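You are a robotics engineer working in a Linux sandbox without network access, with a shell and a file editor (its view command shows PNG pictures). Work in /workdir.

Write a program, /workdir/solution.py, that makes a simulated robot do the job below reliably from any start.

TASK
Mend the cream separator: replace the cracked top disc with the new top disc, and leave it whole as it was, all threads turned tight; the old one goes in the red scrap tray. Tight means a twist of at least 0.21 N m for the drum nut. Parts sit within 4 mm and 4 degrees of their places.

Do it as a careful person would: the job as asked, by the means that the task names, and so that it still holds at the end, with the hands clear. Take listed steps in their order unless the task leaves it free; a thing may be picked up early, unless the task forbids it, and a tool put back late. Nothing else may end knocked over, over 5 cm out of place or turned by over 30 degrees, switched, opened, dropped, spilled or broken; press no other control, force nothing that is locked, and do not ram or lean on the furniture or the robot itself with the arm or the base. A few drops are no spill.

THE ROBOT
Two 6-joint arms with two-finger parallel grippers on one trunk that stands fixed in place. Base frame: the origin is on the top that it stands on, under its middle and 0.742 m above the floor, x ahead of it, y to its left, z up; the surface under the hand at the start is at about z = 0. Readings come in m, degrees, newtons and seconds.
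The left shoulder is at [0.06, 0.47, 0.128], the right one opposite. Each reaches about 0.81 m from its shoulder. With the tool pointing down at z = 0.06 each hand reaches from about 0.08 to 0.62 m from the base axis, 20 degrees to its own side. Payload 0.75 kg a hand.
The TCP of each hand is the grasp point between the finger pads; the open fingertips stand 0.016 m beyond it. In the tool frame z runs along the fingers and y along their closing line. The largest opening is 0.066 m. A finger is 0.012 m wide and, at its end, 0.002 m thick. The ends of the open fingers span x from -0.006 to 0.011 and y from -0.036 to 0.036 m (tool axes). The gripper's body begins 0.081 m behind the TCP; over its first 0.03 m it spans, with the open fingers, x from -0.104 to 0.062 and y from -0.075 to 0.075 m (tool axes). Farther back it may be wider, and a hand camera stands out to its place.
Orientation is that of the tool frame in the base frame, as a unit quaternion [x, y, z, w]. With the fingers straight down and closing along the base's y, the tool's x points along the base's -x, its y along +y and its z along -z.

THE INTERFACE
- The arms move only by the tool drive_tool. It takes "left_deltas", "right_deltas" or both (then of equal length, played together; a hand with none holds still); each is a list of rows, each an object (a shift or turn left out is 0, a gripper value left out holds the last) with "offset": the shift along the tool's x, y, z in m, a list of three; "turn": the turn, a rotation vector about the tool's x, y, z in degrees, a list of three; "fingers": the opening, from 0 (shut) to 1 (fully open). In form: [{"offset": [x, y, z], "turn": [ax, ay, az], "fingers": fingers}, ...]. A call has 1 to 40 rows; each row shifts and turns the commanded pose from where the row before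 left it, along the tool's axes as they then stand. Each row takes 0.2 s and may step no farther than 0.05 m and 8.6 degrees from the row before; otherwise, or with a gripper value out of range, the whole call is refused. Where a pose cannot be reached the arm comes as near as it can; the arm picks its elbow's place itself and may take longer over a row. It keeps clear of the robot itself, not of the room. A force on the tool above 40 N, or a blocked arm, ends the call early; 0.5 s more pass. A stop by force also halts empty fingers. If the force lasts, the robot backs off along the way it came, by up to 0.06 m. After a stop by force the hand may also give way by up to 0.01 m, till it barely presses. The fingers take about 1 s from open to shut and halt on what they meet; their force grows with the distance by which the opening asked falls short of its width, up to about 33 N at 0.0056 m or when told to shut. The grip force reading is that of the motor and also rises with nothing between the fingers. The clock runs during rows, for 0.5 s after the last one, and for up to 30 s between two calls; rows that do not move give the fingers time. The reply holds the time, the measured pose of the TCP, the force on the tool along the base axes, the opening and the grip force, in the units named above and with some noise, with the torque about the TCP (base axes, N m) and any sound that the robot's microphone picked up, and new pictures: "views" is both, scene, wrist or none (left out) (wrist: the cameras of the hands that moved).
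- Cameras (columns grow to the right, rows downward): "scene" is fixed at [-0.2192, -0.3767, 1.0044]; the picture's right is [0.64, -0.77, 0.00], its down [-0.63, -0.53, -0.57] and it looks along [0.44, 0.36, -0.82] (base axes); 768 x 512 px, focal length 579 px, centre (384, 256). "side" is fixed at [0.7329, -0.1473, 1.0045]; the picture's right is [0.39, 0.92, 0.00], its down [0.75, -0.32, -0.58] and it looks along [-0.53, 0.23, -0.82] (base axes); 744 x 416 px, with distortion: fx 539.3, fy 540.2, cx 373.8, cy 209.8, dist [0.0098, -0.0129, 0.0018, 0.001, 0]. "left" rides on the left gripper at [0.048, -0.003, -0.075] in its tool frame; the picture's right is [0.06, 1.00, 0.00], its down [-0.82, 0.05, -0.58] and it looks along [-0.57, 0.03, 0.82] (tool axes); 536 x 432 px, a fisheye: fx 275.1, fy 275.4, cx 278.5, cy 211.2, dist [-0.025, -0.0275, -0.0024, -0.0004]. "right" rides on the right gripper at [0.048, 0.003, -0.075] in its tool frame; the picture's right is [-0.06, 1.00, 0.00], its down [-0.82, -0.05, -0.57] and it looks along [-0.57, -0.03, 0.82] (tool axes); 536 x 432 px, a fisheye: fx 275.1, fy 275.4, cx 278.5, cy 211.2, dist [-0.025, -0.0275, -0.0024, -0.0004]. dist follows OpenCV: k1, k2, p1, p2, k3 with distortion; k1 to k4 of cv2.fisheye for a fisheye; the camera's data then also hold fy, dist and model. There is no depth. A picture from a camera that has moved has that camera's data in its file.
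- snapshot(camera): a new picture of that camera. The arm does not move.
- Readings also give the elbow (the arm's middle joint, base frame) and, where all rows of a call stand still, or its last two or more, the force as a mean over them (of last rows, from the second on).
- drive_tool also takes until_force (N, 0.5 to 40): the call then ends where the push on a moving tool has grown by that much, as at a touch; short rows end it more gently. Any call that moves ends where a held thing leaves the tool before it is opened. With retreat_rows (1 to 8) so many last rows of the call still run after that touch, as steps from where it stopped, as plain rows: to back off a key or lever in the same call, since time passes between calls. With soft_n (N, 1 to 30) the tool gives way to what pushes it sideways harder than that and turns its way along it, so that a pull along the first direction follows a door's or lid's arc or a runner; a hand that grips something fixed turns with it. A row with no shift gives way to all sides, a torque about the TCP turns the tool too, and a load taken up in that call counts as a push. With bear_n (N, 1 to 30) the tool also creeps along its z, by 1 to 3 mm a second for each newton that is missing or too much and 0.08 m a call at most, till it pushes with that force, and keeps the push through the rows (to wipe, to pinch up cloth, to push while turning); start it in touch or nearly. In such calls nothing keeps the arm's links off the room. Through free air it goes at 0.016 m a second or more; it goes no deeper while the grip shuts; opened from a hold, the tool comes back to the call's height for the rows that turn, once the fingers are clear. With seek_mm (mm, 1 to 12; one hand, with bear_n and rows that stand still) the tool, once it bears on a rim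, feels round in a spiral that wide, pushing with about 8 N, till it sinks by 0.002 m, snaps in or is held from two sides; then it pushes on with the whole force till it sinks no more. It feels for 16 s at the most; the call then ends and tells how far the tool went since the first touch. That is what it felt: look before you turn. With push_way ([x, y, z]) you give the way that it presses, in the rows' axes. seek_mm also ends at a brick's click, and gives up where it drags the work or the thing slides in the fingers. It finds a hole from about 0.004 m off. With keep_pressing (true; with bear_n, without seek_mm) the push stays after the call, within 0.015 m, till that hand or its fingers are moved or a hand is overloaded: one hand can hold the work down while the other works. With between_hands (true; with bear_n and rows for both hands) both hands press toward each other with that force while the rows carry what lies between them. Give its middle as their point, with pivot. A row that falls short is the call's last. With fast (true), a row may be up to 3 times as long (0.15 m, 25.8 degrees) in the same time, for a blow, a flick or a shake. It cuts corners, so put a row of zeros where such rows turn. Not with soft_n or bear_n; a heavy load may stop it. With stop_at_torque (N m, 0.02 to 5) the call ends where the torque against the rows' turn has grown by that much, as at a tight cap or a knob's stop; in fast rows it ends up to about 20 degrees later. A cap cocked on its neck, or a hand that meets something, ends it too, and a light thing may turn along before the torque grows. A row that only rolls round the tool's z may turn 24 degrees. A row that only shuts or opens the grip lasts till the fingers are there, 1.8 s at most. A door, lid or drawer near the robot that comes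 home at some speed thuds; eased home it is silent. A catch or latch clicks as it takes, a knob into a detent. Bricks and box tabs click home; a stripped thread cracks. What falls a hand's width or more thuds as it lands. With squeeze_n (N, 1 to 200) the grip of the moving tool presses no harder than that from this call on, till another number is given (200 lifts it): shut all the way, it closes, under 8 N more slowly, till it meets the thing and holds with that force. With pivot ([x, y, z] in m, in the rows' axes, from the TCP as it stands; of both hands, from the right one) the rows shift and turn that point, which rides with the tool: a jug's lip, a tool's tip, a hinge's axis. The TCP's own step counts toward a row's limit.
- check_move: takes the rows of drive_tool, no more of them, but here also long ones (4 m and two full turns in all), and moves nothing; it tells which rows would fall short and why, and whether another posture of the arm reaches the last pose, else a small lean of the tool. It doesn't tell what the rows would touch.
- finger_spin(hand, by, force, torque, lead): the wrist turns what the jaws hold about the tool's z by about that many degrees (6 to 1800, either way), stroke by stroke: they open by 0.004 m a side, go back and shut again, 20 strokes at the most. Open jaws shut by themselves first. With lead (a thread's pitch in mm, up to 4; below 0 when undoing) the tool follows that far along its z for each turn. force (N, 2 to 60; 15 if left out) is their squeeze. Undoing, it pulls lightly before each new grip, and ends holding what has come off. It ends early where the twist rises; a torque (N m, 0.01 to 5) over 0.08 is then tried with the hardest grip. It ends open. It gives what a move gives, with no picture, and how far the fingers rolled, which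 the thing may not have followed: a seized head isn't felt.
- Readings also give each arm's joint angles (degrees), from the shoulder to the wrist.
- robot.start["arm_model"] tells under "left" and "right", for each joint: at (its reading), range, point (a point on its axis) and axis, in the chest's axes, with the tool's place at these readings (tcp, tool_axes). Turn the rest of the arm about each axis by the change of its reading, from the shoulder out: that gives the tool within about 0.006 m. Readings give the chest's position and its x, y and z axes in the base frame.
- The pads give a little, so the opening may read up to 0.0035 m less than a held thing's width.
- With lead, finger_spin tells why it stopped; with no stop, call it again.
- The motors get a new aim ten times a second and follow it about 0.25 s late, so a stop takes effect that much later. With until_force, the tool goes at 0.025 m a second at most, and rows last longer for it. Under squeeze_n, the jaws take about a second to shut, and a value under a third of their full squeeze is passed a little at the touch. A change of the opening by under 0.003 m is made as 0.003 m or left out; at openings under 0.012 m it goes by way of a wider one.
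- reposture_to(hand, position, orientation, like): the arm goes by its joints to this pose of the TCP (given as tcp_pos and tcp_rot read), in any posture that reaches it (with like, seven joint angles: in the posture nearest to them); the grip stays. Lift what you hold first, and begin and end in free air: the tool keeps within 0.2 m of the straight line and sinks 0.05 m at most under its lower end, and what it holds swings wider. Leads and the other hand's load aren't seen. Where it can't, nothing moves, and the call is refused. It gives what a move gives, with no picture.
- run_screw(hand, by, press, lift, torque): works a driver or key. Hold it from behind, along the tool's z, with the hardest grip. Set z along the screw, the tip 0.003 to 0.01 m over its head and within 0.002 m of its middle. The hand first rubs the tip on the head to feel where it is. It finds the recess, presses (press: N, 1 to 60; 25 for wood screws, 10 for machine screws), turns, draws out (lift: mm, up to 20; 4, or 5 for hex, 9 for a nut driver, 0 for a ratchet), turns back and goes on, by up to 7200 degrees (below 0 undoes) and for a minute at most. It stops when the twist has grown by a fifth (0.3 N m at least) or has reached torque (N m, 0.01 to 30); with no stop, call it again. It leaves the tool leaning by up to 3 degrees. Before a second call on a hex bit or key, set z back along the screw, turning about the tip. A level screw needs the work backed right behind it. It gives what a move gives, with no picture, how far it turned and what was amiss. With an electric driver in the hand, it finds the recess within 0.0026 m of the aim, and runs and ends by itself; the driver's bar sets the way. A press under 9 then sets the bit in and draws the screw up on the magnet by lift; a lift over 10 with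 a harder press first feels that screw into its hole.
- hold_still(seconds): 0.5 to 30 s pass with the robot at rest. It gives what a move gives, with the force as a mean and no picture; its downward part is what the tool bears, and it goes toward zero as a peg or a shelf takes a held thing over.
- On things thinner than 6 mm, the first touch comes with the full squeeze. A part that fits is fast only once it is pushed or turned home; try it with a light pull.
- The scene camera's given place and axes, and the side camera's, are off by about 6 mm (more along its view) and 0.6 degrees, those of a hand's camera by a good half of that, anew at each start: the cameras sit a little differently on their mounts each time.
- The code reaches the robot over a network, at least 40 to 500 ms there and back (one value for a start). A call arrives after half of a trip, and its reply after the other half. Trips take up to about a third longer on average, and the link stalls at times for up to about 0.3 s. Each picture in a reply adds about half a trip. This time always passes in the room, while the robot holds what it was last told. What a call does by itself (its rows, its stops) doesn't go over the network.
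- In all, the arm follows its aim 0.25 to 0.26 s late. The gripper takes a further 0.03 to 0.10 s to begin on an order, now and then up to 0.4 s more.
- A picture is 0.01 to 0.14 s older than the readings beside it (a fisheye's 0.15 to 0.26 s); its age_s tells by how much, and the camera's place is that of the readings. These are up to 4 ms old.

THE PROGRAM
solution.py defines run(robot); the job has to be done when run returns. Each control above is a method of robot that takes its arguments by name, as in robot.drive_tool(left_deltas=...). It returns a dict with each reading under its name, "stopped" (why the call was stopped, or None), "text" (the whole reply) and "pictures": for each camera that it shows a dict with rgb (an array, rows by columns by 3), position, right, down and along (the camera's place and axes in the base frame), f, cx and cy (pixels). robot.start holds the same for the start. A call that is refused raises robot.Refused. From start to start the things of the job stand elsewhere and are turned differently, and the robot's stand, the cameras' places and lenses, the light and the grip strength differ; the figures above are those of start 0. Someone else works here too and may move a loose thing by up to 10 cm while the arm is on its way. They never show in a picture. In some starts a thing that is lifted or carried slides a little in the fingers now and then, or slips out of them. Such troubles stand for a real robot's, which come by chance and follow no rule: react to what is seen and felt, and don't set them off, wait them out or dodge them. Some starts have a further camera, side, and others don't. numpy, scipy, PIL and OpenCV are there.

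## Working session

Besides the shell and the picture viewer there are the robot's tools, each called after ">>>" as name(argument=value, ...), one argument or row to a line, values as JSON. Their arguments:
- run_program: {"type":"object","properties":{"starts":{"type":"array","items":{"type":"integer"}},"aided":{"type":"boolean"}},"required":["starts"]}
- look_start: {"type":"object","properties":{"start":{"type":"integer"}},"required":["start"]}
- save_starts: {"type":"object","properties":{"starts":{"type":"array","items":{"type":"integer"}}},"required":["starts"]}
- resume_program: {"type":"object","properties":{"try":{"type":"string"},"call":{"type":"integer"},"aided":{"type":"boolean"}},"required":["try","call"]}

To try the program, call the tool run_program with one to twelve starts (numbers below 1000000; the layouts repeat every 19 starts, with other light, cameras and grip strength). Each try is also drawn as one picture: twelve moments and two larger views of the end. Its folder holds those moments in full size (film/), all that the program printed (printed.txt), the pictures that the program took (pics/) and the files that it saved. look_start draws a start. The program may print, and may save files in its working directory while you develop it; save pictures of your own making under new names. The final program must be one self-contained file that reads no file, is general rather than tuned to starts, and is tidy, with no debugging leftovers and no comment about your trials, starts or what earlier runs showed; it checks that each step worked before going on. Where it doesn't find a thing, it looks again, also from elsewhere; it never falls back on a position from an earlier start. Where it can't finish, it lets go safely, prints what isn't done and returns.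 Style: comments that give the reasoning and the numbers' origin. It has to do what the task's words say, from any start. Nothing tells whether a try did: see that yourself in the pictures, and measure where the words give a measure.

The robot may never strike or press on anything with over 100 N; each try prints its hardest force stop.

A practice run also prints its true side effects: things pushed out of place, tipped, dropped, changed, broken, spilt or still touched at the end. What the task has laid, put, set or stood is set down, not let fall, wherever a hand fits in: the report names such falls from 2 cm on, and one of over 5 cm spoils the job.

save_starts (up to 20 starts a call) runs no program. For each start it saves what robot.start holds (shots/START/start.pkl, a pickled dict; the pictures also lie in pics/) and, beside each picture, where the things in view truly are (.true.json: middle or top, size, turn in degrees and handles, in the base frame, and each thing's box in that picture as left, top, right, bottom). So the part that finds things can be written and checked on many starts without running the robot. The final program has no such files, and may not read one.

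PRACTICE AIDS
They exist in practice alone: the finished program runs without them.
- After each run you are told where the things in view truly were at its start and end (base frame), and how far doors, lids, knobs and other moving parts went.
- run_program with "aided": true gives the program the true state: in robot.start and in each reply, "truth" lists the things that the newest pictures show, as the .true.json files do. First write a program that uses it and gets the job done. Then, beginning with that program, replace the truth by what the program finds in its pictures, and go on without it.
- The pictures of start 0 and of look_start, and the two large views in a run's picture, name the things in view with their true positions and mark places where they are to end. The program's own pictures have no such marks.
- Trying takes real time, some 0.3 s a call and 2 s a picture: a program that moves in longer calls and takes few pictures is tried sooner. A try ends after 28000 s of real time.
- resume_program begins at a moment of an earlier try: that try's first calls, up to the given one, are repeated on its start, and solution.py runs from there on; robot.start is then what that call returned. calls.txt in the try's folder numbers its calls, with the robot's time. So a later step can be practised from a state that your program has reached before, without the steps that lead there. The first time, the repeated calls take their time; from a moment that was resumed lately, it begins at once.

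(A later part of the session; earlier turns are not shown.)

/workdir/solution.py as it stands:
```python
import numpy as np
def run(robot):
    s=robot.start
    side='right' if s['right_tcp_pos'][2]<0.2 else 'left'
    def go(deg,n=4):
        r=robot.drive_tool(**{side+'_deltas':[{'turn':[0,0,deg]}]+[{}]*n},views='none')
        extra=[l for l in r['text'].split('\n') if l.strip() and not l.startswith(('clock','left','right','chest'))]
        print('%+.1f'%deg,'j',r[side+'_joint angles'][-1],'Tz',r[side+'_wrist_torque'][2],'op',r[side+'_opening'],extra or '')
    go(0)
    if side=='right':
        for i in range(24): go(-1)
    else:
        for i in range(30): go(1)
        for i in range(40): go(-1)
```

```bash
cd /workdir; cat src/e_scene.py src/f_plan.py
```

```text
# ------------------------------------------------------------------ finding things

BOARD_TOP = 12 * MM
BOARD_HALF = np.array([0.16, 0.38])
# Each part's seat on the base: its height and heading, and the play that it has there (mm, degrees).
SEATS = {"old disc": (90, 0, 0.5), "hood": (90, 0, 0.5), "nut": (132, 0, 0.3),
         "blue spout": (70, 110, 1), "yellow spout": (103, -110, 1.5), "bowl": (143, 0, 2)}
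TILE = 0.08
TILES = np.array([(x, y, BOARD_TOP) for x in np.arange(0.1, 0.55, TILE) for y in np.arange(-0.44, 0.45, TILE)])


class Scene:
    """The arms, the cameras and the parts, and the ways of looking at them."""

    def __init__(self, robot):
        self.robot, self.belief = robot, Belief()
        self.arms = {side: Arm(robot, self.belief, side) for side in ("left", "right")}
        self.fixed = {name: Frame(self.belief, camera_pose(picture), spread(6, 9, 0.6, 0.6))
                      for name, picture in robot.start["pictures"].items() if name not in self.arms}
        self.parts = {name: Part(self.belief, name, shapes) for name, shapes in SHAPES.items()}
        self.base, self.board, self.tray = (self.parts[name] for name in ("base", "board", "tray"))
        self.seats = {}
        for name, (height, heading, play) in SEATS.items():
            self.seats[name] = Frame(self.belief, pose(height * MM * UP, heading * DEG * UP),
                                     spread(0, 0, 0, 8 if heading else 0), self.base)
            self.parts[name].reset(np.eye(4), spread(play, 0.2, 0.1, 0), self.seats[name])

    def family(self, frame):
        return [part for part in self.belief.parts if part.rides_on(frame)]

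    def loose(self):
        """The things that stand on the table by themselves, as far as they have been found."""
        return [part for part in self.belief.parts if part.parent is None and part is not self.board and part.found()]

    # -- pictures

    def fixed_views(self):
        views = [View(self.robot.snapshot(camera=name)["pictures"][name], camera) for name, camera in self.fixed.items()]
        for view in views:
            for ball in np.vstack([arm.bulk() for arm in self.arms.values()]):
                radius = view.focal[0] * ball[3] / np.linalg.norm(ball[:3] - view.camera.pose()[:3, 3])
                cv2.circle(view.open, np.int32(view.pixels(ball[:3])), int(radius), 0, -1)
        return views

    def hand_view(self, arm, masked=True):
        picture = self.robot.snapshot(camera=arm.side)["pictures"][arm.side]
        arm.register(camera_pose(picture) @ inverse(arm.mount))
        view = View(picture, arm.camera)
        height, width = view.open.shape
        rows, columns = np.mgrid[:height, :width]
        view.open[np.hypot(columns - view.centre[0], rows - view.centre[1]) > 1.01 * view.focal[0]] = 0    # the lens's rim
        for sign, border in ((1, width), (-1, 0)) if masked else ():
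            corners = (FINGER_SHADOW + [0, arm.opening / 2, 0]) * [1, sign, 1]
            line = view.pixels(carry(arm.pose(), np.concatenate(np.linspace(corners[:-1], corners[1:], 4, axis=1))))
            cv2.fillPoly(view.open, [np.int32(np.vstack([line, (border, line[-1, 1]), (border, height), (line[0, 0], height)]))], 0)
        return view

    def calibrate(self, arm):
        """Finds the hand's camera from how it sees the fingers."""
        fingers = Part(self.belief, "fingers", [Wire((np.array(edge) + [0, arm.opening / 2 / MM, 0]) * [1, sign, 1], 1, False)
                                                for edge in FINGER_EDGES for sign in (1, -1)])
        fingers.reset(np.eye(4), spread(0.15, 0.15, 0, 0), arm)
        self.see(self.hand_view(arm, masked=False), [fingers])
        self.belief.parts.remove(fingers)

    def see(self, view, parts, least=0.5):
        """Corrects the belief by this view, if at least that share of the parts' edges shows."""
        fit = Fit(view, parts).search()
        seen = fit.shown.sum() > 10 and fit.match() > least
        fit.accept() if seen else fit.reject()
        return seen

    def follow(self, view, part, doubts):
        """Sees a part with all that rides on it, allowing for ever more movement until it fits.
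        A fit that needs more freedom has to be clearly better than the one before."""
        saved, best = self.belief.save(), (-np.inf, 0, None)
        for doubt in doubts:
            self.belief.restore(saved)
            part.loosen(doubt)
            fit = Fit(view, self.family(part)).search()
            fit.accept()
            if fit.shown.sum() > 10 and fit.score > best[0] + 2:
                best = fit.score, fit.match(), self.belief.save()
            if best[1] > 0.65:
                break
        self.belief.restore(best[2] if best[1] > 0.45 else saved)
        return best[1] > 0.45

    # -- searching

    def scan(self, view, part, tiles, headings, reach):
        """Slides the part's outline over the table. Returns the best poses that lie apart."""
        steps = np.arange(-reach, reach + MM, 5 * MM)
        shifts = np.array([(x, y, 0) for x in steps for y in steps])
        found, part.parent = [], None
        for tile in tiles:
            for heading in headings:
                part.local = pose(tile, heading * DEG * UP)
                outline = Outline(view, self.family(part))
                some = slice(None, None, len(outline.points) // 400 + 1)
                pixels = view.pixels(outline.points[some] + shifts[:, None])
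                weights = outline.weights[some] / (outline.weights[some].sum() + 20)
                scores = view.read(view.edge_map(3), pixels, outline.bins[some]) @ weights
                found.append((scores.max(), pose(tile + shifts[scores.argmax()], heading * DEG * UP)))
        best = []
        for _, T in sorted(found, key=lambda item: -item[0]):
            if all(np.linalg.norm(T[:3, 3] - other[:3, 3]) > 0.02 for other in best):
                best.append(T)
        return best

    def overhang(self, T):
        """How far a place lies beyond the board's edge; negative on the board."""
        return np.max(np.abs(carry(inverse(self.board.pose()), T[:3, 3])[:2]) - BOARD_HALF)

    def plausible(self, view, part, T):
        """No part stands inside another or in the leaflet, and the tray is red: its hue is below
        20 degrees, that of the wood above."""
        if part is self.base:
            return True
        if carry(inverse(self.board.pose()), T[:3, 3])[0] > BOARD_HALF[0] or any(
                np.linalg.norm(T[:2, 3] - other.pose()[:2, 3]) < 0.8 * (COVER[part.name][0, 3] + COVER[other.name][0, 3])
                for other in self.loose() if other is not part):
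            return False
        inside = view.pixels(carry(T, [(x, y, 0.02) for x in (-0.04, 0, 0.04) for y in (-0.035, 0, 0.035)]))
        hue, saturation, _ = view.read(cv2.cvtColor(view.rgb, cv2.COLOR_RGB2HSV).transpose(2, 0, 1), inside, slice(None))
        return part is not self.tray or np.mean(((hue <= 10) | (hue > 170)) & (saturation > 90)) > 0.6

    def find(self, part, views, within=np.inf):
        """Searches each view for the part, up to that far from where it was, and takes the
        place that all the views together bear out best."""
        saved, best = self.belief.save(), (0, None)
        tiles = TILES[np.linalg.norm(TILES[:, :2] - part.pose()[:2, 3], axis=1) < within + 0.7 * TILE]
        headed = part is self.base or part is self.tray or "spout" in part.name
        for view in views:
            places = self.scan(view, part, tiles, range(0, 180, 15) if part is self.tray else [0], TILE / 2)
            for T in [T for T in places if self.plausible(view, part, T)][:5]:
                if headed:
                    T = self.scan(view, part, [T[:3, 3]], range(0, 360, 6), 5 * MM)[0]
                # A thing with its middle on the board stands flat. Else it lies on the table or aslant over the edge.
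                flat = part is self.base or self.overhang(T) < -10 * MM
                part.reset(T if flat else raised(T, -BOARD_TOP / 2),
                           spread(15, 0.3, 0.1, 6 * headed) if flat else spread(15, 5, 9, 6 * headed))
                score = self.witness(part, [view] + [other for other in views if other is not view])
                if score > best[0]:
                    best = score, self.belief.save()
                self.belief.restore(saved)
            self.belief.restore(saved)
        self.belief.restore(best[1] or saved)
        return best[1] is not None

    def witness(self, part, views):
        """Fits a part that was just found in the first view to all views, and adds up how well that goes.
        True places show 72 % of their edges or more, the best of false ones about 64 %."""
        score = 0
        for view in views:
            fit = Fit(view, self.family(part)).search()
            if fit.shown.sum() > 12 and fit.match() > (0.66 if view is views[0] else 0.5):
                fit.accept()
                score += fit.score
            else:
                fit.reject()
                if view is views[0]:
                    break
        return score

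    def missing(self, part, views):
        """Whether some view ought to show the part where it is believed to be, and none does."""
        matches = []
        for view in views:
            fit = Fit(view, self.family(part)).search()
            fit.reject()
            matches += [fit.match()] * bool(fit.shown.sum() > 15)
        return bool(matches) and max(matches) < 0.5

    def survey(self):
        """Checks with the fixed cameras that the loose things stand where they did."""
        views = self.fixed_views()
        for part in self.loose():
            if self.missing(part, views) and self.find(part, views, within=0.12):
                print(f"The {part.name} has been moved.")


# ------------------------------------------------------------------ planning

HEADROOM = 20 * MM      # kept over the separator on the way; the hand strays by about half of that
# The robot's own trunk and the feet of its arms, as cylinders like those of the parts.
FIXTURES = np.array([(0, 0, 1, 0.05), (0.06, 0.47, 0.15, 0.11), (0.06, -0.47, 0.15, 0.11)])


def turns(step):
    return np.array([pose(turn=angle * DEG * UP) for angle in range(0, 360, step)])


def lifted(T, height):
    """Poses moved straight up or down to these heights."""
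    T = np.array(T)
    T[..., 2, 3] = height
    return T


def crowding(gap, wanted):
    """A cost that sets in where a gap is less than wanted, and is infinite where things would touch."""
    return np.where(gap > 0, 4 * np.square(np.maximum(1 - gap / wanted, 0)), np.inf)


class Planner:
    """Chooses the arm, the grip and the spot, by trying them all against reach and clearance."""

    def __init__(self, scene):
        self.scene = scene

    def obstacles(self, *left_out):
        """Cylinders for all that stands on the table, but for these frames and what rides on them."""
        parts = [part for loose in self.scene.loose() for part in self.scene.family(loose)
                 if not any(part.rides_on(frame) for frame in left_out)]
        return np.vstack([FIXTURES] + [np.c_[carry(part.pose(), COVER[part.name][:, :3]), COVER[part.name][:, 3]]
                                       for part in parts])

    def ceiling(self, *left_out):
        """The height at which fingertips or a part's foot pass over everything."""
        return self.obstacles(*left_out)[len(FIXTURES):, 2].max() + HEADROOM

    def gap(self, T, balls, cylinders, any_height=False):
        """For each pose, the room between balls that ride on it and the cylinders or the leaflet,
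        which stands along the board's far edge and leans back by a quarter of its height."""
        centres = np.einsum("...ij,bj->...bi", T[..., :3, :3], balls[:, :3]) + T[..., None, :3, 3]
        x, _, z = np.moveaxis(carry(inverse(self.scene.board.pose()), centres), -1, 0)
        room = BOARD_HALF[0] + 5 * MM + 0.25 * z - x
        for x, y, top, radius in cylinders:
            aside = np.hypot(centres[..., 0] - x, centres[..., 1] - y) - radius
            above = 0 if any_height else np.maximum(centres[..., 2] - top, 0)
            room = np.minimum(room, np.where(above > 0, np.hypot(np.maximum(aside, 0), above), aside))
        return np.min(room - balls[:, 3], -1)

    def grips(self, part):
        """Tool poses in the part's frame, with their costs. A hand may lean about its closing
        line to reach farther, but the nut has to lie on the axis that the wrist rolls about."""
        how, grips, costs = HANDLING[part.name], [], []
        pad = pose(-PAD * [part.name != "nut", 1, 1])
        for bearing in range(30, 331, 15) if "spout" in part.name else range(0, 360, 15):      # clear of a spout's pipe
            wall = pose(turn=bearing * DEG * UP) @ pose((how.radius * MM, 0, how.height * MM), (0, how.slope * DEG, 0))
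            for heading in (90, -90) if how.radius else (90,):
                for lean in (0,) if part.name == "nut" else range(-28, 29, 7):
                    grips.append(wall @ pose(turn=heading * DEG * UP) @ pose(turn=(0, (180 + lean) * DEG, 0)) @ pad)
                    costs.append((lean / 14) ** 2)
        return np.array(grips), np.array(costs)

    def effort(self, arm, part, places, grips, cylinders):
        """The cost of holding the part by each grip at each place, down there and up at the ceiling."""
        tools = places[:, None] @ grips
        rise = np.maximum(self.ceiling(part) - places[:, None, 2, 3], 0)
        cost = arm.strain(tools) + arm.strain(lifted(tools, tools[..., 2, 3] + rise))
        able = np.isfinite(cost)
        cost[able] += crowding(self.gap(tools[able], arm.balls(HANDLING[part.name].opening * MM), cylinders), 20 * MM)
        return cost

    def spots(self, part):
        """Free places on the board for the part, in the board's frame, with their costs. The
        big parts come off first and go to the far ends, which leaves room for the others."""
        radius = COVER[part.name][0, 3]
        board, edge = self.scene.board.pose(), BOARD_HALF - max(0.7 * radius + 26 * MM, 50 * MM)
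        spots = np.array([pose((x, y, BOARD_TOP)) for x in np.linspace(-edge[0], edge[0], 11)
                          for y in np.linspace(-edge[1], edge[1], 33)])
        spots = (spots[:, None] @ turns(30 if "spout" in part.name else 60)).reshape(-1, 4, 4)
        costs = crowding(self.gap(board @ spots, COVER[part.name], self.obstacles(part), any_height=True) - 12 * MM, 30 * MM)
        costs -= np.abs(spots[:, 1, 3]) * 5 * (radius > 0.05)
        return spots[np.isfinite(costs)], costs[np.isfinite(costs)]

    def goals(self, part, onto):
        """The poses, in that frame, in which the part may be set down on the board, the tray or a seat."""
        if onto is self.scene.board:
            return self.spots(part)
        goals = turns(360 if "spout" in part.name else 15)
        return lifted(goals, 4 * MM * (onto is self.scene.tray)), np.zeros(len(goals))         # the tray's floor is 4 mm thick

    def around(self, part, frame):
        """What a hand has to keep clear of at that frame. On the separator and in the tray the grips fit as they are."""
        return self.obstacles(part, *[home for home in (self.scene.base, self.scene.tray) if frame.rides_on(home)])

    def plan(self, part, onto, holder=None):
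        """The best arm, grip and goal for bringing the part onto that frame, or None."""
        goals, goal_costs = self.goals(part, onto)
        places, start, best = onto.pose() @ goals, part.pose(), (np.inf, None)
        swing = np.arccos(np.clip(places[:, :3, 0] @ start[:3, 0], -1, 1))
        goal_costs = goal_costs + 0.3 * swing ** 2
        for arm in [holder] if holder else self.scene.arms.values():
            if holder:
                grips, costs = inverse(part.local)[None], np.zeros(1)
            else:
                grips, costs = self.grips(part)
                costs += self.effort(arm, part, start[None], grips, self.around(part, part))[0]
            some = np.argsort(costs)[:min(np.isfinite(costs).sum(), 60000 // (len(goals) + 1))]
            if len(some) and len(goals):
                total = self.effort(arm, part, places, grips[some], self.around(part, onto)) + costs[some] + goal_costs[:, None]
                goal, grip = np.unravel_index(np.argmin(total), total.shape)
                if total[goal, grip] < best[0]:
                    best = total[goal, grip], (arm, grips[some[grip]], goals[goal])
        self.cost = best[0]
        return best[1]
```

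```bash
cd /workdir; cat src/g_job.py; cat dev/wrap.py
```

```text
# ------------------------------------------------------------------ the job

PITCH = 1.75 * MM               # of the nut's right-hand thread
THREAD = 10.5 * MM              # how far the nut rises before it is free
STROKE = 300 * DEG              # of the wrist, within its stops
TIGHT = 0.3                     # N m: the 0.21 asked for, and the rest for the wrist's own friction


class Mishap(Exception):
    """A step didn't work out, but may do so at another attempt."""


class Job:
    def __init__(self, robot):
        self.scene = Scene(robot)
        self.planner = Planner(self.scene)
        self.parts, self.base, self.nut = self.scene.parts, self.scene.base, self.scene.parts["nut"]

    # -- getting about

    def travel(self, arm, target):
        """Goes up to where everything is cleared, and over to above a tool pose."""
        ceiling = self.planner.ceiling(arm)

        def above(T):
            lowest = carry(T, TIP)[2] if arm.held is None else (T @ arm.held.local)[2, 3]
            return raised(T, max(ceiling - lowest, 0))

        start = above(arm.pose())
        if start[2, 3] > arm.pose()[2, 3] + 5 * MM:
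            arm.settle(start, within=8 * MM, height=4 * MM)
        if not arm.move(above(target)):
            raise Mishap(f"the {arm.side} hand was stopped on its way")

    def go_home(self, arm):
        """Takes the hand up in front of its shoulder, out of the other's way and out of the pictures."""
        home = arm.poses(arm.shoulder * [1, 0.92, 1] + [0.22, 0, 0.17], -UP, 0)
        if np.linalg.norm(arm.pose()[:3, 3] - home[:3, 3]) > 0.04:
            self.travel(arm, home)

    def look(self, arm, aim=None):
        """Sees what the hand holds, and the thing that it aims at."""
        view = self.scene.hand_view(arm)
        if arm.held:
            grip = carry(inverse(arm.held.local), PAD)
            if not self.scene.follow(view, arm.held, [spread(0.3, 0.3, 0.7, 0.4, grip), spread(3, 3, 6, 4, grip)]):
                raise Mishap(f"the {arm.held.name} doesn't show in the hand")
        if aim is None:
            return
        while aim.parent is not None:
            aim = aim.parent
        if aim is self.scene.board:
            for part in self.scene.loose():
                self.scene.follow(view, part, [spread(0.3, 0, 0, 0)])
        elif not self.scene.follow(view, aim, [spread(0.3, 0, 0, 0), spread(6, 0.3, 0, 3 * (aim is not self.base))]):
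            raise Mishap(f"the {aim.name} doesn't show where it was")

    def align(self, arm, aim, target, within, height):
        """Looks and corrects until the fingertips, or the foot of the held part, are that near their
        place. The target is a function, since every look changes where things are believed to be."""
        for _ in range(6):
            point = TIP if arm.held is None else arm.held.local[:3, 3]
            arm.settle(target(), within - 0.2 * MM, height - 0.2 * MM, point)
            self.look(arm, aim)
            if arm.near(target(), within, height, point):
                return
        if not arm.near(target(), 2 * within, 2 * height, point):
            raise Mishap(f"the {arm.side} hand doesn't get to its place")

    # -- picking up and setting down

    def reach(self, arm, part, grip):
        """Brings the open fingers round the part."""
        how = HANDLING[part.name]
        for other in self.scene.arms.values():
            if other is not arm:
                self.go_home(other)
        arm.fingers(how.opening * MM)
        self.travel(arm, part.pose() @ grip)
        self.look(arm, part)
        over = COVER[part.name][:, 2].max() - carry(grip, TIP)[2] + 12 * MM
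        if carry(arm.pose(), TIP)[2] > part.pose()[2, 3] + 0.1:
            arm.move(raised(part.pose() @ grip, over + 0.04))
            self.look(arm, part)
        self.align(arm, part, lambda: part.pose() @ raised(grip, over), 3 * MM, 5 * MM)
        if arm.lower(raised(part.pose() @ grip, 1 * MM)) > 3 * MM:
            raise Mishap(f"the fingers are held up above the {part.name}")
        self.align(arm, part, lambda: part.pose() @ grip, 1.5 * MM, 2.5 * MM)

    def shut(self, arm, part):
        arm.fingers(0)
        if abs(arm.opening / MM - HANDLING[part.name].width) > 3:
            raise Mishap(f"the grip on the {part.name} reads {arm.opening / MM:.1f} mm")

    def take_up(self, arm, part):
        """From now on the part rides in the hand."""
        part.hand_to(arm)
        part.loosen(spread(1, 1, 3, 2, carry(inverse(part.local), PAD)))
        arm.held = part

    def lift(self, arm, part, home):
        """Draws the part straight up: off the separator along its axis, with a look while there is little play."""
        start = part.pose()
        if home.rides_on(self.base):
            seat = inverse(self.base.pose()) @ start
            for rise in (10 * MM, HANDLING[part.name].entry * MM + 5 * MM):
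                arm.move(self.base.pose() @ raised(seat, rise) @ inverse(part.local), step=8 * MM)
                self.base.loosen(spread(0.5, 0, 0, 0))
                self.look(arm, self.base)
            start = self.base.pose() @ seat
        else:
            arm.move(raised(arm.pose(), 30 * MM), step=8 * MM)
            self.look(arm)
        self.travel(arm, levelled(start, part.pose()[2, 3]) @ inverse(part.local))

    def pick(self, arm, part, grip):
        self.reach(arm, part, grip)
        self.shut(arm, part)
        home = part.parent or self.scene.board
        self.take_up(arm, part)
        self.lift(arm, part, home)

    def bring(self, arm, part, onto, goal):
        """Carries the part to just above where it has little play, and lines it up there."""
        def tool(height):
            return onto.pose() @ raised(goal, height) @ inverse(part.local)

        self.travel(arm, tool(0))
        self.look(arm, onto)
        if onto.rides_on(self.base):
            entry = HANDLING[part.name].entry * MM
            clear = self.planner.ceiling(arm) - HEADROOM + 8 * MM - onto.pose()[2, 3]
            if clear > entry + 10 * MM:
                self.align(arm, onto, lambda: tool(clear), 2 * MM, 3 * MM)
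                arm.lower(tool(entry))
            self.align(arm, onto, lambda: tool(entry), 1 * MM, 3 * MM)
        else:
            arm.move(tool(30 * MM))
            self.align(arm, onto, lambda: tool(15 * MM), 4 * MM, 5 * MM)
        return tool

    def put(self, arm, part, onto, goal):
        for _ in range(3):
            tool = self.bring(arm, part, onto, goal)
            left = arm.lower(tool(0))
            self.base.loosen(spread(0.5, 0, 0, 0))
            if left < (2.5 if onto.rides_on(self.base) else 5) * MM:
                return self.let_go(arm, part, onto, goal)
            print(f"The {part.name} is held up {left / MM:.0f} mm above its place.")
        raise Mishap(f"the {part.name} doesn't go down")

    def let_go(self, arm, part, onto, goal):
        """Opens the fingers, draws them off and checks that the part stands as it should."""
        arm.fingers(HANDLING[part.name].opening * MM)
        arm.held = None
        part.hand_to(onto)
        part.reset(levelled(part.local, goal[2, 3]), spread(1.5, 0.3, 0.2, 1), onto)
        if onto is self.scene.board:
            part.hand_to(None)
        self.travel(arm, arm.pose())
        self.look(arm, part)

    def fetch(self, part, onto):
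        """Sees to it that a hand holds the part so that it can go onto that frame. Where no grip
        serves both ends, the part is put down at another spot first. Returns the hand and the goal."""
        self.scene.survey()
        if not isinstance(part.parent, Arm):
            plan = self.planner.plan(part, onto) or self.planner.plan(part, self.scene.board)
            if plan is None:
                raise Mishap(f"no hand can take the {part.name}")
            self.pick(plan[0], part, plan[1])
        plan = self.planner.plan(part, onto, part.parent)
        if plan is None:
            self.park(part.parent)
            raise Mishap(f"the {part.name} needs another grip")
        return plan[0], plan[2]

    def park(self, arm):
        plan = self.planner.plan(arm.held, self.scene.board, arm)
        if plan is None:
            raise Mishap(f"there is no room for the {arm.held.name}")
        self.put(arm, arm.held, self.scene.board, plan[2])

    def transfer(self, part, onto):
        arm, goal = self.fetch(part, onto)
        self.put(arm, part, onto, goal)

    def take_off(self, part):
        """Brings a part from the separator to the board."""
        if part is self.nut and part.rides_on(self.base):
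            self.unscrew()
        if part.parent is not None:
            self.transfer(part, self.scene.board)

    # -- the nut

    def rolled(self, arm, place, roll):
        """The tool pose that holds the nut at that place with the wrist rolled to that angle."""
        return arm.poses(carry(place, (HANDLING["nut"].height * MM + PAD[2]) * UP), -place[:3, 2], roll)

    def grip_nut(self, arm, roll):
        """Takes the nut on its thread anew, with the wrist wound to that angle."""
        if np.linalg.norm(arm.pose()[:3, 3] - self.nut.pose()[:3, 3]) > 0.03:
            self.reach(arm, self.nut, inverse(self.nut.pose()) @ self.rolled(arm, self.nut.pose(), roll))
        else:
            arm.fingers(HANDLING["nut"].opening * MM)
            arm.spin(roll - arm.roll(arm.reading))
            self.align(arm, self.nut, lambda: self.rolled(arm, self.nut.pose(), roll), 1.5 * MM, 3 * MM)
        self.shut(arm, self.nut)

    def stroke(self, arm, angle, step, **stops):
        """Turns the nut, clockwise for a positive angle. Returns whether the whole stroke ran."""
        before = arm.roll(arm.reading)
        ran = arm.spin(angle, PITCH, step * DEG, **stops)
        self.nut.local = raised(self.nut.local, -PITCH * (arm.roll(arm.reading) - before) / (2 * np.pi))
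        self.nut.loosen(spread(0, 1, 0, 0))
        self.base.loosen(spread(0.7, 0, 0, 0))
        self.look(arm, self.nut)
        return ran

    def nut_height(self):
        return (inverse(self.scene.seats["nut"].pose()) @ self.nut.pose())[2, 3]

    def leave_on_thread(self, arm):
        """From now on the nut rides on the spindle, and no more in the hand."""
        arm.held = None
        self.nut.reset(pose(self.nut_height() * UP), spread(0.3, 1, 0.1, 0), self.scene.seats["nut"])

    def nut_arm(self):
        self.scene.survey()
        plan = self.planner.plan(self.nut, self.scene.board)
        if plan is None:
            raise Mishap("no hand can turn the nut")
        return plan[0]

    def unscrew(self):
        """Ends with the nut in a hand. It takes 8 or 9 strokes, the first slow while the nut breaks loose."""
        arm = self.nut_arm()
        for stroke in range(14):
            self.grip_nut(arm, STROKE / 2)
            self.stroke(arm, -STROKE, 20 if stroke else 8)
            if self.nut_height() > THREAD - 2 * MM and self.comes_off(arm):
                return self.travel(arm, arm.pose())
        raise Mishap("the nut doesn't come off")

    def comes_off(self, arm):
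        """Pulls lightly and looks whether the nut has followed the hand."""
        low = arm.pose()
        self.take_up(arm, self.nut)
        self.nut.loosen(spread(0, 2, 0, 0))
        for _ in range(2):
            arm.move(raised(low, 9 * MM), step=3 * MM, until_force=10)
        self.look(arm, self.base)
        if self.nut_height() > THREAD + 3 * MM:
            return True
        arm.move(low, step=3 * MM)
        self.leave_on_thread(arm)
        return False

    def set_on_thread(self):
        """Sets the nut on the spindle and gives it a first stroke while it is still held true."""
        seat = self.scene.seats["nut"]
        arm, _ = self.fetch(self.nut, seat)
        goal = levelled(inverse(seat.pose()) @ self.rolled(arm, seat.pose(), -STROKE / 2) @ self.nut.local, 0)
        arm.lower(self.bring(arm, self.nut, seat, goal)(THREAD - 2 * MM))
        self.look(arm, seat)
        if self.nut_height() > THREAD + 1.5 * MM:
            raise Mishap("the nut doesn't sit on the spindle")
        self.leave_on_thread(arm)
        self.stroke(arm, STROKE, 12, stop_at_torque=TIGHT)
        return arm

    def screw_down(self):
        arm = self.nut_arm() if self.nut.rides_on(self.base) else self.set_on_thread()
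        for stroke in range(14):
            self.grip_nut(arm, -STROKE / 2)
            ran = self.stroke(arm, STROKE, 12 if self.nut_height() > 2.5 * MM else 3, stop_at_torque=TIGHT)
            if not ran and self.nut_height() < 1.5 * MM:
                arm.drive([{}, {}, {}])
                arm.fingers(HANDLING["nut"].opening * MM)
                return self.travel(arm, arm.pose())
            if stroke >= 3 and self.nut_height() > THREAD - 3 * MM:
                break
        self.unscrew()
        raise Mishap("the nut hasn't run down its thread")

    # -- all of it

    def prepare(self):
        scene = self.scene
        for arm in scene.arms.values():
            scene.calibrate(arm)
            arm.fingers(0.02)
            scene.calibrate(arm)
            arm.move(arm.poses(arm.shoulder * [1, 0.92, 1] + [0.22, 0, 0.17], -UP, 0))
        views = scene.fixed_views()
        if not scene.find(self.base, views):
            raise Mishap("the separator isn't found")
        scene.board.reset(pose(-BOARD_TOP * UP), spread(10, 0, 0, 3), self.base)
        scene.board.hand_to(None)
        for view in views:
            scene.see(view, [scene.board], least=0.3)
        for name in ("tray", "new disc"):
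            if not scene.find(self.parts[name], views):
                raise Mishap(f"the {name} isn't found")

    def recover(self):
        """Gets the hands clear and finds out anew where things are."""
        for arm in self.scene.arms.values():
            lost = None
            if arm.held and abs(arm.opening / MM - HANDLING[arm.held.name].width) > 2.5:
                lost, arm.held = arm.held, None
                lost.hand_to(None)
                print(f"The {lost.name} has left the hand.")
                self.scene.hand_view(arm)
                self.scene.fixed_views()
            if arm.held is None:
                arm.fingers(max(arm.opening, 0.046))
            self.go_home(arm)
            if lost and not self.scene.find(lost, self.scene.fixed_views(), within=0.3):
                raise RuntimeError(f"the {lost.name} isn't found")

    def steps(self):
        """What is to be done, in its order."""
        parts, seats = self.parts, self.scene.seats
        for name in ("bowl", "yellow spout", "blue spout", "nut", "hood"):
            yield f"take off the {name}", self.take_off, parts[name]
        yield "lay the cracked disc in the tray", self.transfer, parts["old disc"], self.scene.tray
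        yield "fit the new disc", self.transfer, parts["new disc"], seats["old disc"]
        yield "fit the hood", self.transfer, parts["hood"], seats["hood"]
        yield "screw the nut tight", self.screw_down
        for name in ("blue spout", "yellow spout", "bowl"):
            yield f"fit the {name}", self.transfer, parts[name], seats[name]

    def work(self):
        self.prepare()
        for text, step, *things in self.steps():
            for attempt in range(4):
                try:
                    if attempt:
                        self.recover()
                    step(*things)
                    break
                except Mishap as mishap:
                    print(f"Trying to {text}: {mishap}.")
            else:
                return
        for arm in self.scene.arms.values():
            self.go_home(arm)
        self.scene.survey()


def run(robot):
    Job(robot).work()


# =================================================================== development wrapper
import os, pickle, sys, time, traceback, builtins
np.set_printoptions(precision=2, suppress=True, linewidth=200)
_NAMES={'separator board':'board','separator base':'base','cracked top disc':'old disc','new top disc':'new disc','drum hood':'hood','drum nut':'nut','skim milk spout':'blue spout','cream spout':'yellow spout','milk bowl':'bowl','red scrap tray':'tray'}
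class _D: n=0; f=None; job=None; last=None; true={}; clock=0; pic=0; depth=0
def _log(*a): _D.f.write(' '.join(str(x) for x in a)+'\n'); _D.f.flush()
def print(*a):
    _log('>>>',*a); builtins.print('[%d]'%_D.n,*a)
class _Robot:
    def __init__(s,r): s.r=r; s.start=r.start; s.Refused=r.Refused
    def _truth(s,rep):
        for t in rep.get('truth',[]):
            if t['name'] in _NAMES and 'centre' in t: _D.true[_NAMES[t['name']]]=(t,_D.n)
    def snapshot(s,camera):
        rep=s.r.snapshot(camera=camera); _D.n+=1; s._truth(rep); pickle.dump(('snapshot',camera,rep),_D.pk); _D.pk.flush(); return rep
    def drive_tool(s,**k):
        rep=s.r.drive_tool(**k); _D.n+=1; side='left' if 'left_deltas' in k else 'right'; rows=k[side+'_deltas']; _D.clock=rep['clock']
        pickle.dump(('drive',k,rep),_D.pk); _D.pk.flush()
        d=np.sum([r.get('offset',[0,0,0]) for r in rows],0)*1000; t=np.sum([r.get('turn',[0,0,0]) for r in rows],0)
        extra=[l for l in rep['text'].split('\n') if l.strip() and not l.startswith(('clock','left_','right_','chest','right joints','left joints'))]
        _log('    %d %.0fs'%(_D.n,rep['clock']),side[0],len(rows),'d',d.round(1),t.round(1),{a:b for a,b in k.items() if 'deltas' not in a and a!='views'} or '',rows[0].get('fingers',''),'->',(np.array(rep[side+'_tcp_pos'])*1000).round(1),'F',rep[side+'_wrist_force'],'T',rep[side+'_wrist_torque'],'op %.1f'%(rep[side+'_opening']*1000),rep[side+'_grasp_force'],'j',rep[side+'_joint angles'][-1],(rep['stopped'] or '')[:110],[e for e in extra if not e.startswith('stopped')] or '')
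        return rep
def _draw(view,parts,text):
    S=1.5; im=cv2.resize(view.rgb,None,fx=S,fy=S,interpolation=cv2.INTER_CUBIC)
    m=cv2.resize(view.open,im.shape[1::-1],interpolation=cv2.INTER_NEAREST); cs,_=cv2.findContours(m,cv2.RETR_LIST,cv2.CHAIN_APPROX_SIMPLE); cv2.drawContours(im,cs,-1,(0,90,255),1)
    o=Outline(view,parts); px=o.pixels[o.open]
    if len(px):
        off,sure=view.snap(px,o.normals[o.open],1.0); g=sure*np.exp(-.5*off**2)
        for (u,v),k in zip(px,g):
            x,y=int(round((u+.5)*S-1)),int(round((v+.5)*S-1)); im[max(y,0):y+2,max(x,0):x+2]=(0,255,0) if k>0.4 else (255,0,255)
    if view.fisheye: im=im[::-1,::-1].copy()
    cv2.putText(im,text,(3,18),0,0.6,(0,0,0),4); cv2.putText(im,text,(3,18),0,0.6,(0,255,255),1)
    os.makedirs('ov',exist_ok=True); cv2.imwrite('ov/%04d_%s.jpg'%(_D.n,text.split()[1]),im[:,:,::-1])
def _wrap(cls,name,after=None,say=False):
    f=getattr(cls,name)
    def g(self,*a,**k):
        if say: _log('  '*_D.depth+'== %d %s'%(_D.n,name),*[getattr(x,'name',getattr(x,'side',x if isinstance(x,str) else '')) for x in a])
        r=None; _D.depth+=say
        try: r=f(self,*a,**k); return r
        finally:
            _D.depth-=say
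            if after: after(self,r,*a,**k)
    setattr(cls,name,g)
def _tp(t):
    n=_NAMES[t['name']]; c=np.array(t['centre']); yaw=t['yaw']*DEG
    if 'spout' in n: c=c-0.026*np.array([np.cos(yaw),np.sin(yaw),0])
    return c,t['size'][2]
def _state(p):
    T=p.pose(); s='%s %s tilt %.1f yaw %.1f'%(p.name,(T[:3,3]/MM).round(1),np.degrees(np.arccos(min(T[2,2],1))),np.degrees(np.arctan2(T[1,0],T[0,0])))
    if p.name in _D.true and _D.true[p.name][1]>=_D.n-1:
        t=_D.true[p.name][0]; c,h=_tp(t); s+=' [err %s tilt %s yaw %s]'%(((carry(T,[0,0,h/2])-c)/MM).round(0),t['tilt'],t['yaw'])
    return s
def _afit(self,r,*a,**k): _D.last=(_D.last or [])+['%.0f/%.2f/n%.0f/z%.1f'%(self.score,self.match(),self.shown.sum(),np.linalg.norm(self.z))]
_wrap(Fit,'search',_afit)
def _afollow(self,r,view,part,*a,**k):
    _log('      see','hand' if view.fisheye else 'fixed',r,' '.join(_D.last or []),_state(part)); _D.last=None; _D.view=view
_wrap(Scene,'follow',_afollow)
def _amiss(self,r,part,views):
    _log('      missing',r,' '.join(_D.last or []),_state(part)); _D.last=None
_wrap(Scene,'missing',_amiss)
def _afind(self,r,part,views,*a,**k):
    _log('      FIND',r,' '.join(_D.last or []),_state(part)); _D.last=None
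_wrap(Scene,'find',_afind)
def _aviews(self,r,*a,**k): _D.views=r
_wrap(Scene,'fixed_views',_aviews)
def _found(s): return [p for p in s.belief.parts if p.found()]
def _asurvey(self,r,*a,**k):
    for v,n in zip(_D.views,self.fixed): _draw(v,_found(self),'%d %s'%(_D.n,n))
_wrap(Scene,'survey',_asurvey)
def _alook(self,r,arm,aim=None,*a,**k):
    _draw(_D.view,_found(self.scene),'%d %s'%(_D.n,arm.side))
    if isinstance(aim,Part) and aim.parent is not None: _log('        ',_state(aim))
    if arm.held and aim is not None:
        d=inverse(aim.pose())@arm.held.pose(); _log('         held rel aim',(d[:3,3]/MM).round(1),(turn_of(d)/DEG).round(1))
_wrap(Job,'look',_alook)
def _anear(self,r,target,within,height,point):
    if sys._getframe(2).f_code.co_name=='align':
        _log('         miss',((carry(target,point)-carry(self.pose(),point))/MM).round(1),'%.1f deg'%(np.linalg.norm(turn_of(inverse(self.pose())@target))/DEG),r)
_wrap(Arm,'near',_anear)
_wrap(Arm,'lower',lambda self,r,*a,**k:_log('         lower left %.1f'%((r or 0)/MM)))
for _n in [n for n in vars(Job) if not n.startswith('_') and n not in ('look','rolled','nut_height','steps') and callable(vars(Job)[n])]: _wrap(Job,_n,say=True)
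_wrap(Job,'stroke',lambda self,r,arm,*a,**k:_log('         NUT %.1f'%(self.nut_height()/MM),r,arm.torque))
_wrap(Job,'comes_off',lambda self,r,arm,*a,**k:_log('         PULL %.1f'%(self.nut_height()/MM),r))
_run=run
def run(robot):
    _D.f=open('log.txt','w'); _D.pk=open('log.pkl','wb'); pickle.dump(('start',None,robot.start),_D.pk); t=time.time(); c=time.process_time()
    try: _run(_Robot(robot))
    except Exception:
        _log(traceback.format_exc()); builtins.print('[%d]'%_D.n,''.join(traceback.format_exc().splitlines(True)[-3:]))
    builtins.print('calls',_D.n,'clock',_D.clock,'real %.0f cpu %.0f'%(time.time()-t,time.process_time()-c))
```

```bash
cd /workdir; ls runs; cat dev/lib.py dev/replay.py dev/t9.py dev/mont.py dev/ed.py; grep -n "== " runs/016_start2/log.txt | grep -E "take_off|transfer|screw_down|put|pick|let_go" | head -80
```

```text
002_start0
003_start0
004_start0
005_start0
006_start0
007_start0
008_start0
009_start0
010_start0
011_start1
011_start10
011_start2
011_start3
011_start6
012_start10
012_start2
012_start3
012_start6
013_start1
013_start2
013_start3
014_start1
015_start0
015_start2
015_start3
016_start0
016_start1
016_start2
016_start3
016_start4
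016_start5
016_start7
016_start8
017_start0
018_start8
"""loads the engine from src and adds dev helpers"""
import glob,os,pickle,json,sys,time
for _f in sorted(glob.glob('/workdir/src/*.py')):
    exec(compile(open(_f).read(),_f,'exec'))
np.set_printoptions(precision=3, suppress=True, linewidth=200)
NAMES={'separator board':'board','separator base':'base','cracked top disc':'old disc','new top disc':'new disc','drum hood':'hood','drum nut':'nut','skim milk spout':'blue spout','cream spout':'yellow spout','milk bowl':'bowl','red scrap tray':'tray'}
def readlog(run):
    out=[]
    with open(run+'/log.pkl','rb') as f:
        while True:
            try: out.append(pickle.load(f))
            except EOFError: break
    return out
def campose(p):
    R=np.array([p['right'],p['down'],p['along']],float).T; u,_,vt=np.linalg.svd(R); return pose(p['position'],u@vt)
def truepose(t):
    n=NAMES[t['name']]; c=np.array(t['centre']); h=t['size'][2]; yaw=t['yaw']*DEG
    if n in('board','base'): yaw+=np.pi/2
    T=pose(c-[0,0,h/2],(0,0,yaw))
    if 'spout' in n: T=T@pose((-0.026,0,0))
    return T
def draw(view,parts,S=1.5,text=''):
    im=cv2.resize(view.rgb,None,fx=S,fy=S,interpolation=cv2.INTER_CUBIC)
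    m=cv2.resize(view.open,im.shape[1::-1],interpolation=cv2.INTER_NEAREST); cs,_=cv2.findContours(m,cv2.RETR_LIST,cv2.CHAIN_APPROX_SIMPLE); cv2.drawContours(im,cs,-1,(0,90,255),1)
    if parts:
        o=Outline(view,parts); px=o.pixels[o.open]
        if len(px):
            off,sure=view.snap(px,o.normals[o.open],1.0); g=sure*np.exp(-.5*off**2)
            for (u,v),k in zip(px,g):
                x,y=int(round((u+.5)*S-1)),int(round((v+.5)*S-1)); im[max(y,0):y+2,max(x,0):x+2]=(0,255,0) if k>0.4 else (255,0,255)
    if view.fisheye: im=im[::-1,::-1].copy()
    for k,l in enumerate(text.split('\n')): cv2.putText(im,l,(3,14+14*k),0,0.45,(0,0,0),3); cv2.putText(im,l,(3,14+14*k),0,0.45,(0,255,255),1)
    return im
def sheet(ims,cols=3,out='/workdir/v/a.png'):
    h=max(i.shape[0] for i in ims); w=max(i.shape[1] for i in ims)
    W=np.zeros((h*((len(ims)+cols-1)//cols),w*min(cols,len(ims)),3),np.uint8)
    for k,i in enumerate(ims): W[k//cols*h:k//cols*h+i.shape[0],k%cols*w:k%cols*w+i.shape[1]]=i
    cv2.imwrite(out,W[:,:,::-1])

class Fake:
    def __init__(s,i):
        s.start=pickle.load(open(f'/workdir/shots/{i}/start.pkl','rb')); s.T={}
        for f in glob.glob(f'/workdir/shots/{i}/pics/*.true.json'):
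            for t in json.load(open(f))['things']:
                if t['name'] in NAMES: s.T[NAMES[t['name']]]=t
        c=s.T['bowl']['centre']; s.true={n:truepose(t) for n,t in s.T.items()}
        s.true['base']=pose((c[0],c[1],0.012)); s.true['board']=pose((c[0],c[1],0))
    def snapshot(s,camera): return {'pictures':{camera:s.start['pictures'][camera]}}
"""replay.py run upto : replays a run's log through that run's own solution.py, then drops into the code in argv[3]"""
import sys,pickle,os,numpy as np
run_dir,upto=os.path.abspath(sys.argv[1]),int(sys.argv[2])
src=open(run_dir+'/solution.py').read().split('# =================================================================== development wrapper')[0]
exec(compile(src,'solution.py','exec'))
np.set_printoptions(precision=3, suppress=True, linewidth=200)
L=[]
with open(run_dir+'/log.pkl','rb') as f:
    while len(L)<=upto:
        try: L.append(pickle.load(f))
        except EOFError: break
class Done(BaseException): pass
class R:
    start=L[0][2]; n=0; Refused=KeyError
    def nxt(s,kind):
        s.n+=1
        if s.n>upto: raise Done
        assert L[s.n][0]==kind,(s.n,kind,L[s.n][0]); return L[s.n][2]
    def snapshot(s,camera): return s.nxt('snapshot')
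    def drive_tool(s,**k): return s.nxt('drive')
job=Job(R())
try: job.work()
except Done: pass
S=job.scene; P=job.parts; pl=job.planner
exec(open(sys.argv[3]).read() if os.path.exists(sys.argv[3]) else sys.argv[3])
exec(open('/workdir/dev/lib.py').read())
ims=[]
for i in map(int,sys.argv[1:]):
    r=Fake(i); s=Scene(r); pl=Planner(s); P=s.parts; t=time.time()
    for n in ('base','board','tray','new disc'): P[n].reset(r.true[n],spread(1,1,1,1))
    if r.T['new disc']['tilt']: P['new disc'].local=P['new disc'].local@pose(turn=(0,0,-r.T['new disc']['yaw']*DEG))@pose((0.004,0,0),(0,-16*DEG,0))
    steps=[(n,s.board) for n in ('bowl','yellow spout','blue spout','nut','hood')]+[('old disc',s.tray),('new disc',s.seats['old disc'])]+[(n,s.seats[n]) for n in ('hood','nut','blue spout','yellow spout','bowl')]
    im=np.full((300,480,3),255,np.uint8); px=lambda p:(int(240-p[1]*450),int(280-p[0]*450)); out=[]
    c=r.true['board'][:3,3]; cv2.rectangle(im,px(c+[.16,.38,0]),px(c-[.16,.38,0]),(150,150,150))
    for k,(n,onto) in enumerate(steps):
        res=pl.plan(P[n],onto)
        if res is None: out.append(n+' NONE'); break
        arm,g,goal=res; T0=P[n].pose()@g; P[n].reset(goal,spread(1,1,1,1),onto); T1=P[n].pose()@g
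        if onto is s.board: P[n].hand_to(None)
        out.append('%s %s %.1f L%.0f r%.0f>%.0f'%(n[:4],arm.side[0],pl.cost,np.degrees(np.arccos(-T0[2,2])),arm.roll(T0)/DEG,arm.roll(T1)/DEG))
        if k<7:
            for T in (T0,T1): cv2.line(im,px(T[:3,3]),px(T[:3,3]+T[:3,0]*0.03),(255,0,0) if arm.side=='left' else (0,150,0),2)
        if k==4:
            for x,y,_,rad in pl.obstacles(): cv2.circle(im,px((x,y)),int(rad*450),(0,0,0))
    cv2.putText(im,str(i),(5,20),0,0.6,(0,0,0)); ims.append(im)
    print(i,'%.0fs'%(time.time()-t),' | '.join(out))
sheet(ims,3)
import sys
from PIL import Image, ImageDraw
def mont(files, out, cols=3, scale=1.0, rot=False, crop=None):
    ims=[]
    for f in files:
        im=Image.open(f).convert('RGB')
        if crop: im=im.crop(crop)
        if rot: im=im.rotate(180)
        im=im.resize((int(im.width*scale),int(im.height*scale)),Image.LANCZOS)
        ImageDraw.Draw(im).text((3,3),f.split('/')[-1][:-4],fill=(0,255,0))
        ims.append(im)
    w=max(i.width for i in ims); h=max(i.height for i in ims)
    W=Image.new('RGB',(w*min(cols,len(ims)),h*((len(ims)+cols-1)//cols)))
    for k,im in enumerate(ims): W.paste(im,((k%cols)*w,(k//cols)*h))
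    W.save(out)
if __name__=='__main__':
    import argparse
    a=argparse.ArgumentParser(); a.add_argument('files',nargs='+'); a.add_argument('-o',default='/workdir/v/a.png'); a.add_argument('-c',type=int,default=3); a.add_argument('-s',type=float,default=1); a.add_argument('-r',action='store_true'); a.add_argument('--crop',default=None)
    a=a.parse_args(); mont(a.files,a.o,a.c,a.s,a.r,tuple(map(int,a.crop.split(','))) if a.crop else None)
def sub(f,pairs):
    f='/workdir/'+f; s=open(f).read()
    for a,b in pairs:
        assert s.count(a)==1,(f,a,s.count(a))
        s=s.replace(a,b)
    open(f,'w').write(s)
def between(f,a,b,new):
    f='/workdir/'+f; s=open(f).read(); i=s.index(a); j=s.index(b,i) if b else len(s)
    open(f,'w').write(s[:i]+new+s[j:])
10:  == 10 take_off bowl
11:    == 10 transfer bowl board
16:        == 12 pick right bowl 
54:      == 30 put right bowl board 
74:        == 36 let_go right bowl board 
81:  == 41 take_off yellow spout
82:    == 41 transfer yellow spout board
88:        == 43 pick left yellow spout 
134:      == 68 put left yellow spout board 
160:        == 78 let_go left yellow spout board 
167:  == 83 take_off blue spout
168:    == 83 transfer blue spout board
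175:        == 85 pick left blue spout 
221:      == 110 put left blue spout board 
245:        == 116 let_go left blue spout board 
252:  == 121 take_off nut
454:    == 217 transfer nut board
462:      == 219 put right nut board 
488:        == 225 let_go right nut board 
495:  == 230 take_off hood
496:    == 230 transfer hood board
505:        == 232 pick right hood 
547:      == 254 put right hood board 
575:        == 260 let_go right hood board 
582:  == 265 transfer old disc tray
592:      == 267 pick right old disc 
626:    == 281 put right old disc tray 
648:      == 293 let_go right old disc tray 
656:  == 298 transfer new disc 
666:      == 300 pick right new disc 
694:    == 315 put right new disc  
733:      == 336 let_go right new disc  
743:  == 343 transfer hood 
752:      == 345 pick right hood 
780:    == 360 put right hood  
808:      == 373 let_go right hood  
816:  == 378 screw_down
825:        == 380 pick right nut 
1021:  == 486 transfer blue spout 
1028:      == 488 pick left blue spout 
1058:    == 504 put left blue spout  
1097:      == 525 let_go left blue spout  
1104:  == 529 transfer yellow spout 
1110:      == 531 pick left yellow spout 
1142:    == 549 put left yellow spout  
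1177:      == 566 let_go left yellow spout  
1184:  == 570 transfer bowl 
1189:      == 572 pick right bowl 
1223:    == 592 put right bowl  
1241:      == 600 let_go right bowl  
```

View /workdir/start0/pics/000_scene.png

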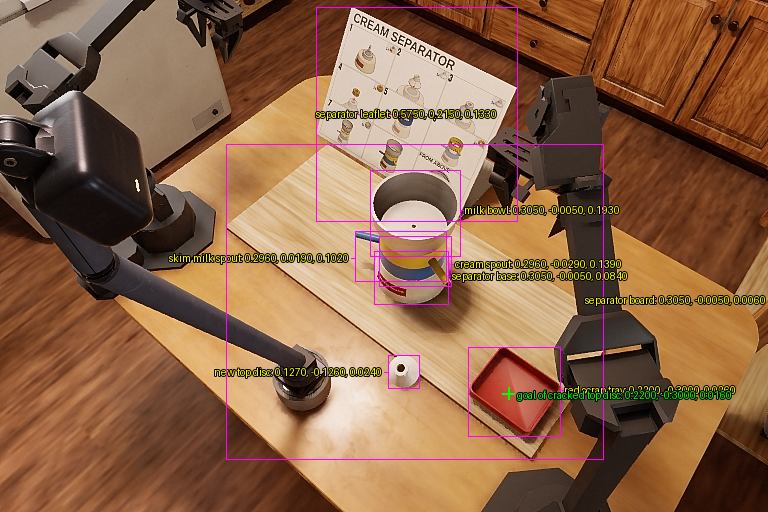

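```bash
cd /workdir; ls runs/016_start2/ov | sed -n 1,200p | tr '\n' ' '; python dev/mont.py $(ls runs/016_start2/ov/*_left.jpg | awk -F/ '{n=substr($NF,1,4)+0; if ((n>=43&&n<=110)) print}' | head -12) -c 4 -s 0.55
```

```text
0012_scene.jpg 0012_side.jpg 0015_right.jpg 0018_right.jpg 0024_right.jpg 0027_right.jpg 0029_right.jpg 0032_right.jpg 0035_right.jpg 0041_right.jpg 0043_scene.jpg 0043_side.jpg 0047_left.jpg 0052_left.jpg 0061_left.jpg 0064_left.jpg 0066_left.jpg 0070_left.jpg 0073_left.jpg 0083_left.jpg 0085_scene.jpg 0085_side.jpg 0088_left.jpg 0090_left.jpg 0094_left.jpg 0103_left.jpg 0106_left.jpg 0108_left.jpg 0112_left.jpg 0115_left.jpg 0121_left.jpg 0123_scene.jpg 0123_side.jpg 0127_right.jpg 0130_right.jpg 0135_right.jpg 0138_right.jpg 0144_right.jpg 0147_right.jpg 0154_right.jpg 0157_right.jpg 0160_right.jpg 0163_right.jpg 0166_right.jpg 0169_right.jpg 0174_right.jpg 0176_right.jpg 0179_right.jpg 0182_right.jpg 0188_right.jpg 0190_right.jpg 0193_right.jpg 0196_right.jpg 0203_right.jpg 0205_right.jpg 0209_right.jpg 0212_right.jpg 0215_right.jpg 0219_scene.jpg 0219_side.jpg 0221_right.jpg 0224_right.jpg 0230_right.jpg 0232_scene.jpg 0232_side.jpg 0235_right.jpg 0237_right.jpg 0245_right.jpg 0248_right.jpg 0250_right.jpg 0256_right.jpg 0259_right.jpg 0265_right.jpg 0267_scene.jpg 0267_side.jpg 0270_right.jpg 0272_right.jpg 0274_right.jpg 0277_right.jpg 0279_right.jpg 0283_right.jpg 0286_right.jpg 0298_right.jpg 0300_scene.jpg 0300_side.jpg 0303_right.jpg 0305_right.jpg 0307_right.jpg 0310_right.jpg 0313_right.jpg 0317_right.jpg 0320_right.jpg 0330_right.jpg 0332_right.jpg 0343_right.jpg 0345_scene.jpg 0345_side.jpg 0348_right.jpg 0350_right.jpg 0352_right.jpg 0355_right.jpg 0358_right.jpg 0362_right.jpg 0365_right.jpg 0370_right.jpg 0378_right.jpg 0380_scene.jpg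 0380_side.jpg 0383_right.jpg 0385_right.jpg 0387_right.jpg 0390_right.jpg 0393_right.jpg 0397_right.jpg 0406_right.jpg 0413_right.jpg 0417_right.jpg 0419_right.jpg 0427_right.jpg 0430_right.jpg 0438_right.jpg 0441_right.jpg 0444_right.jpg 0447_right.jpg 0450_right.jpg 0453_right.jpg 0456_right.jpg 0459_right.jpg 0464_right.jpg 0469_right.jpg 0474_right.jpg 0479_right.jpg 0482_right.jpg 0488_scene.jpg 0488_side.jpg 0492_left.jpg 0494_left.jpg 0496_left.jpg 0499_left.jpg 0502_left.jpg 0506_left.jpg 0513_left.jpg 0516_left.jpg 0521_left.jpg 0529_left.jpg 0531_scene.jpg 0531_side.jpg 0534_left.jpg 0536_left.jpg 0538_left.jpg 0541_left.jpg 0544_left.jpg 0547_left.jpg 0551_left.jpg 0553_left.jpg 0555_left.jpg 0560_left.jpg 0570_left.jpg 0572_scene.jpg 0572_side.jpg 0576_right.jpg 0578_right.jpg 0580_right.jpg 0587_right.jpg 0590_right.jpg 0594_right.jpg 0598_right.jpg 0605_right.jpg 0608_scene.jpg 0608_side.jpg 
```

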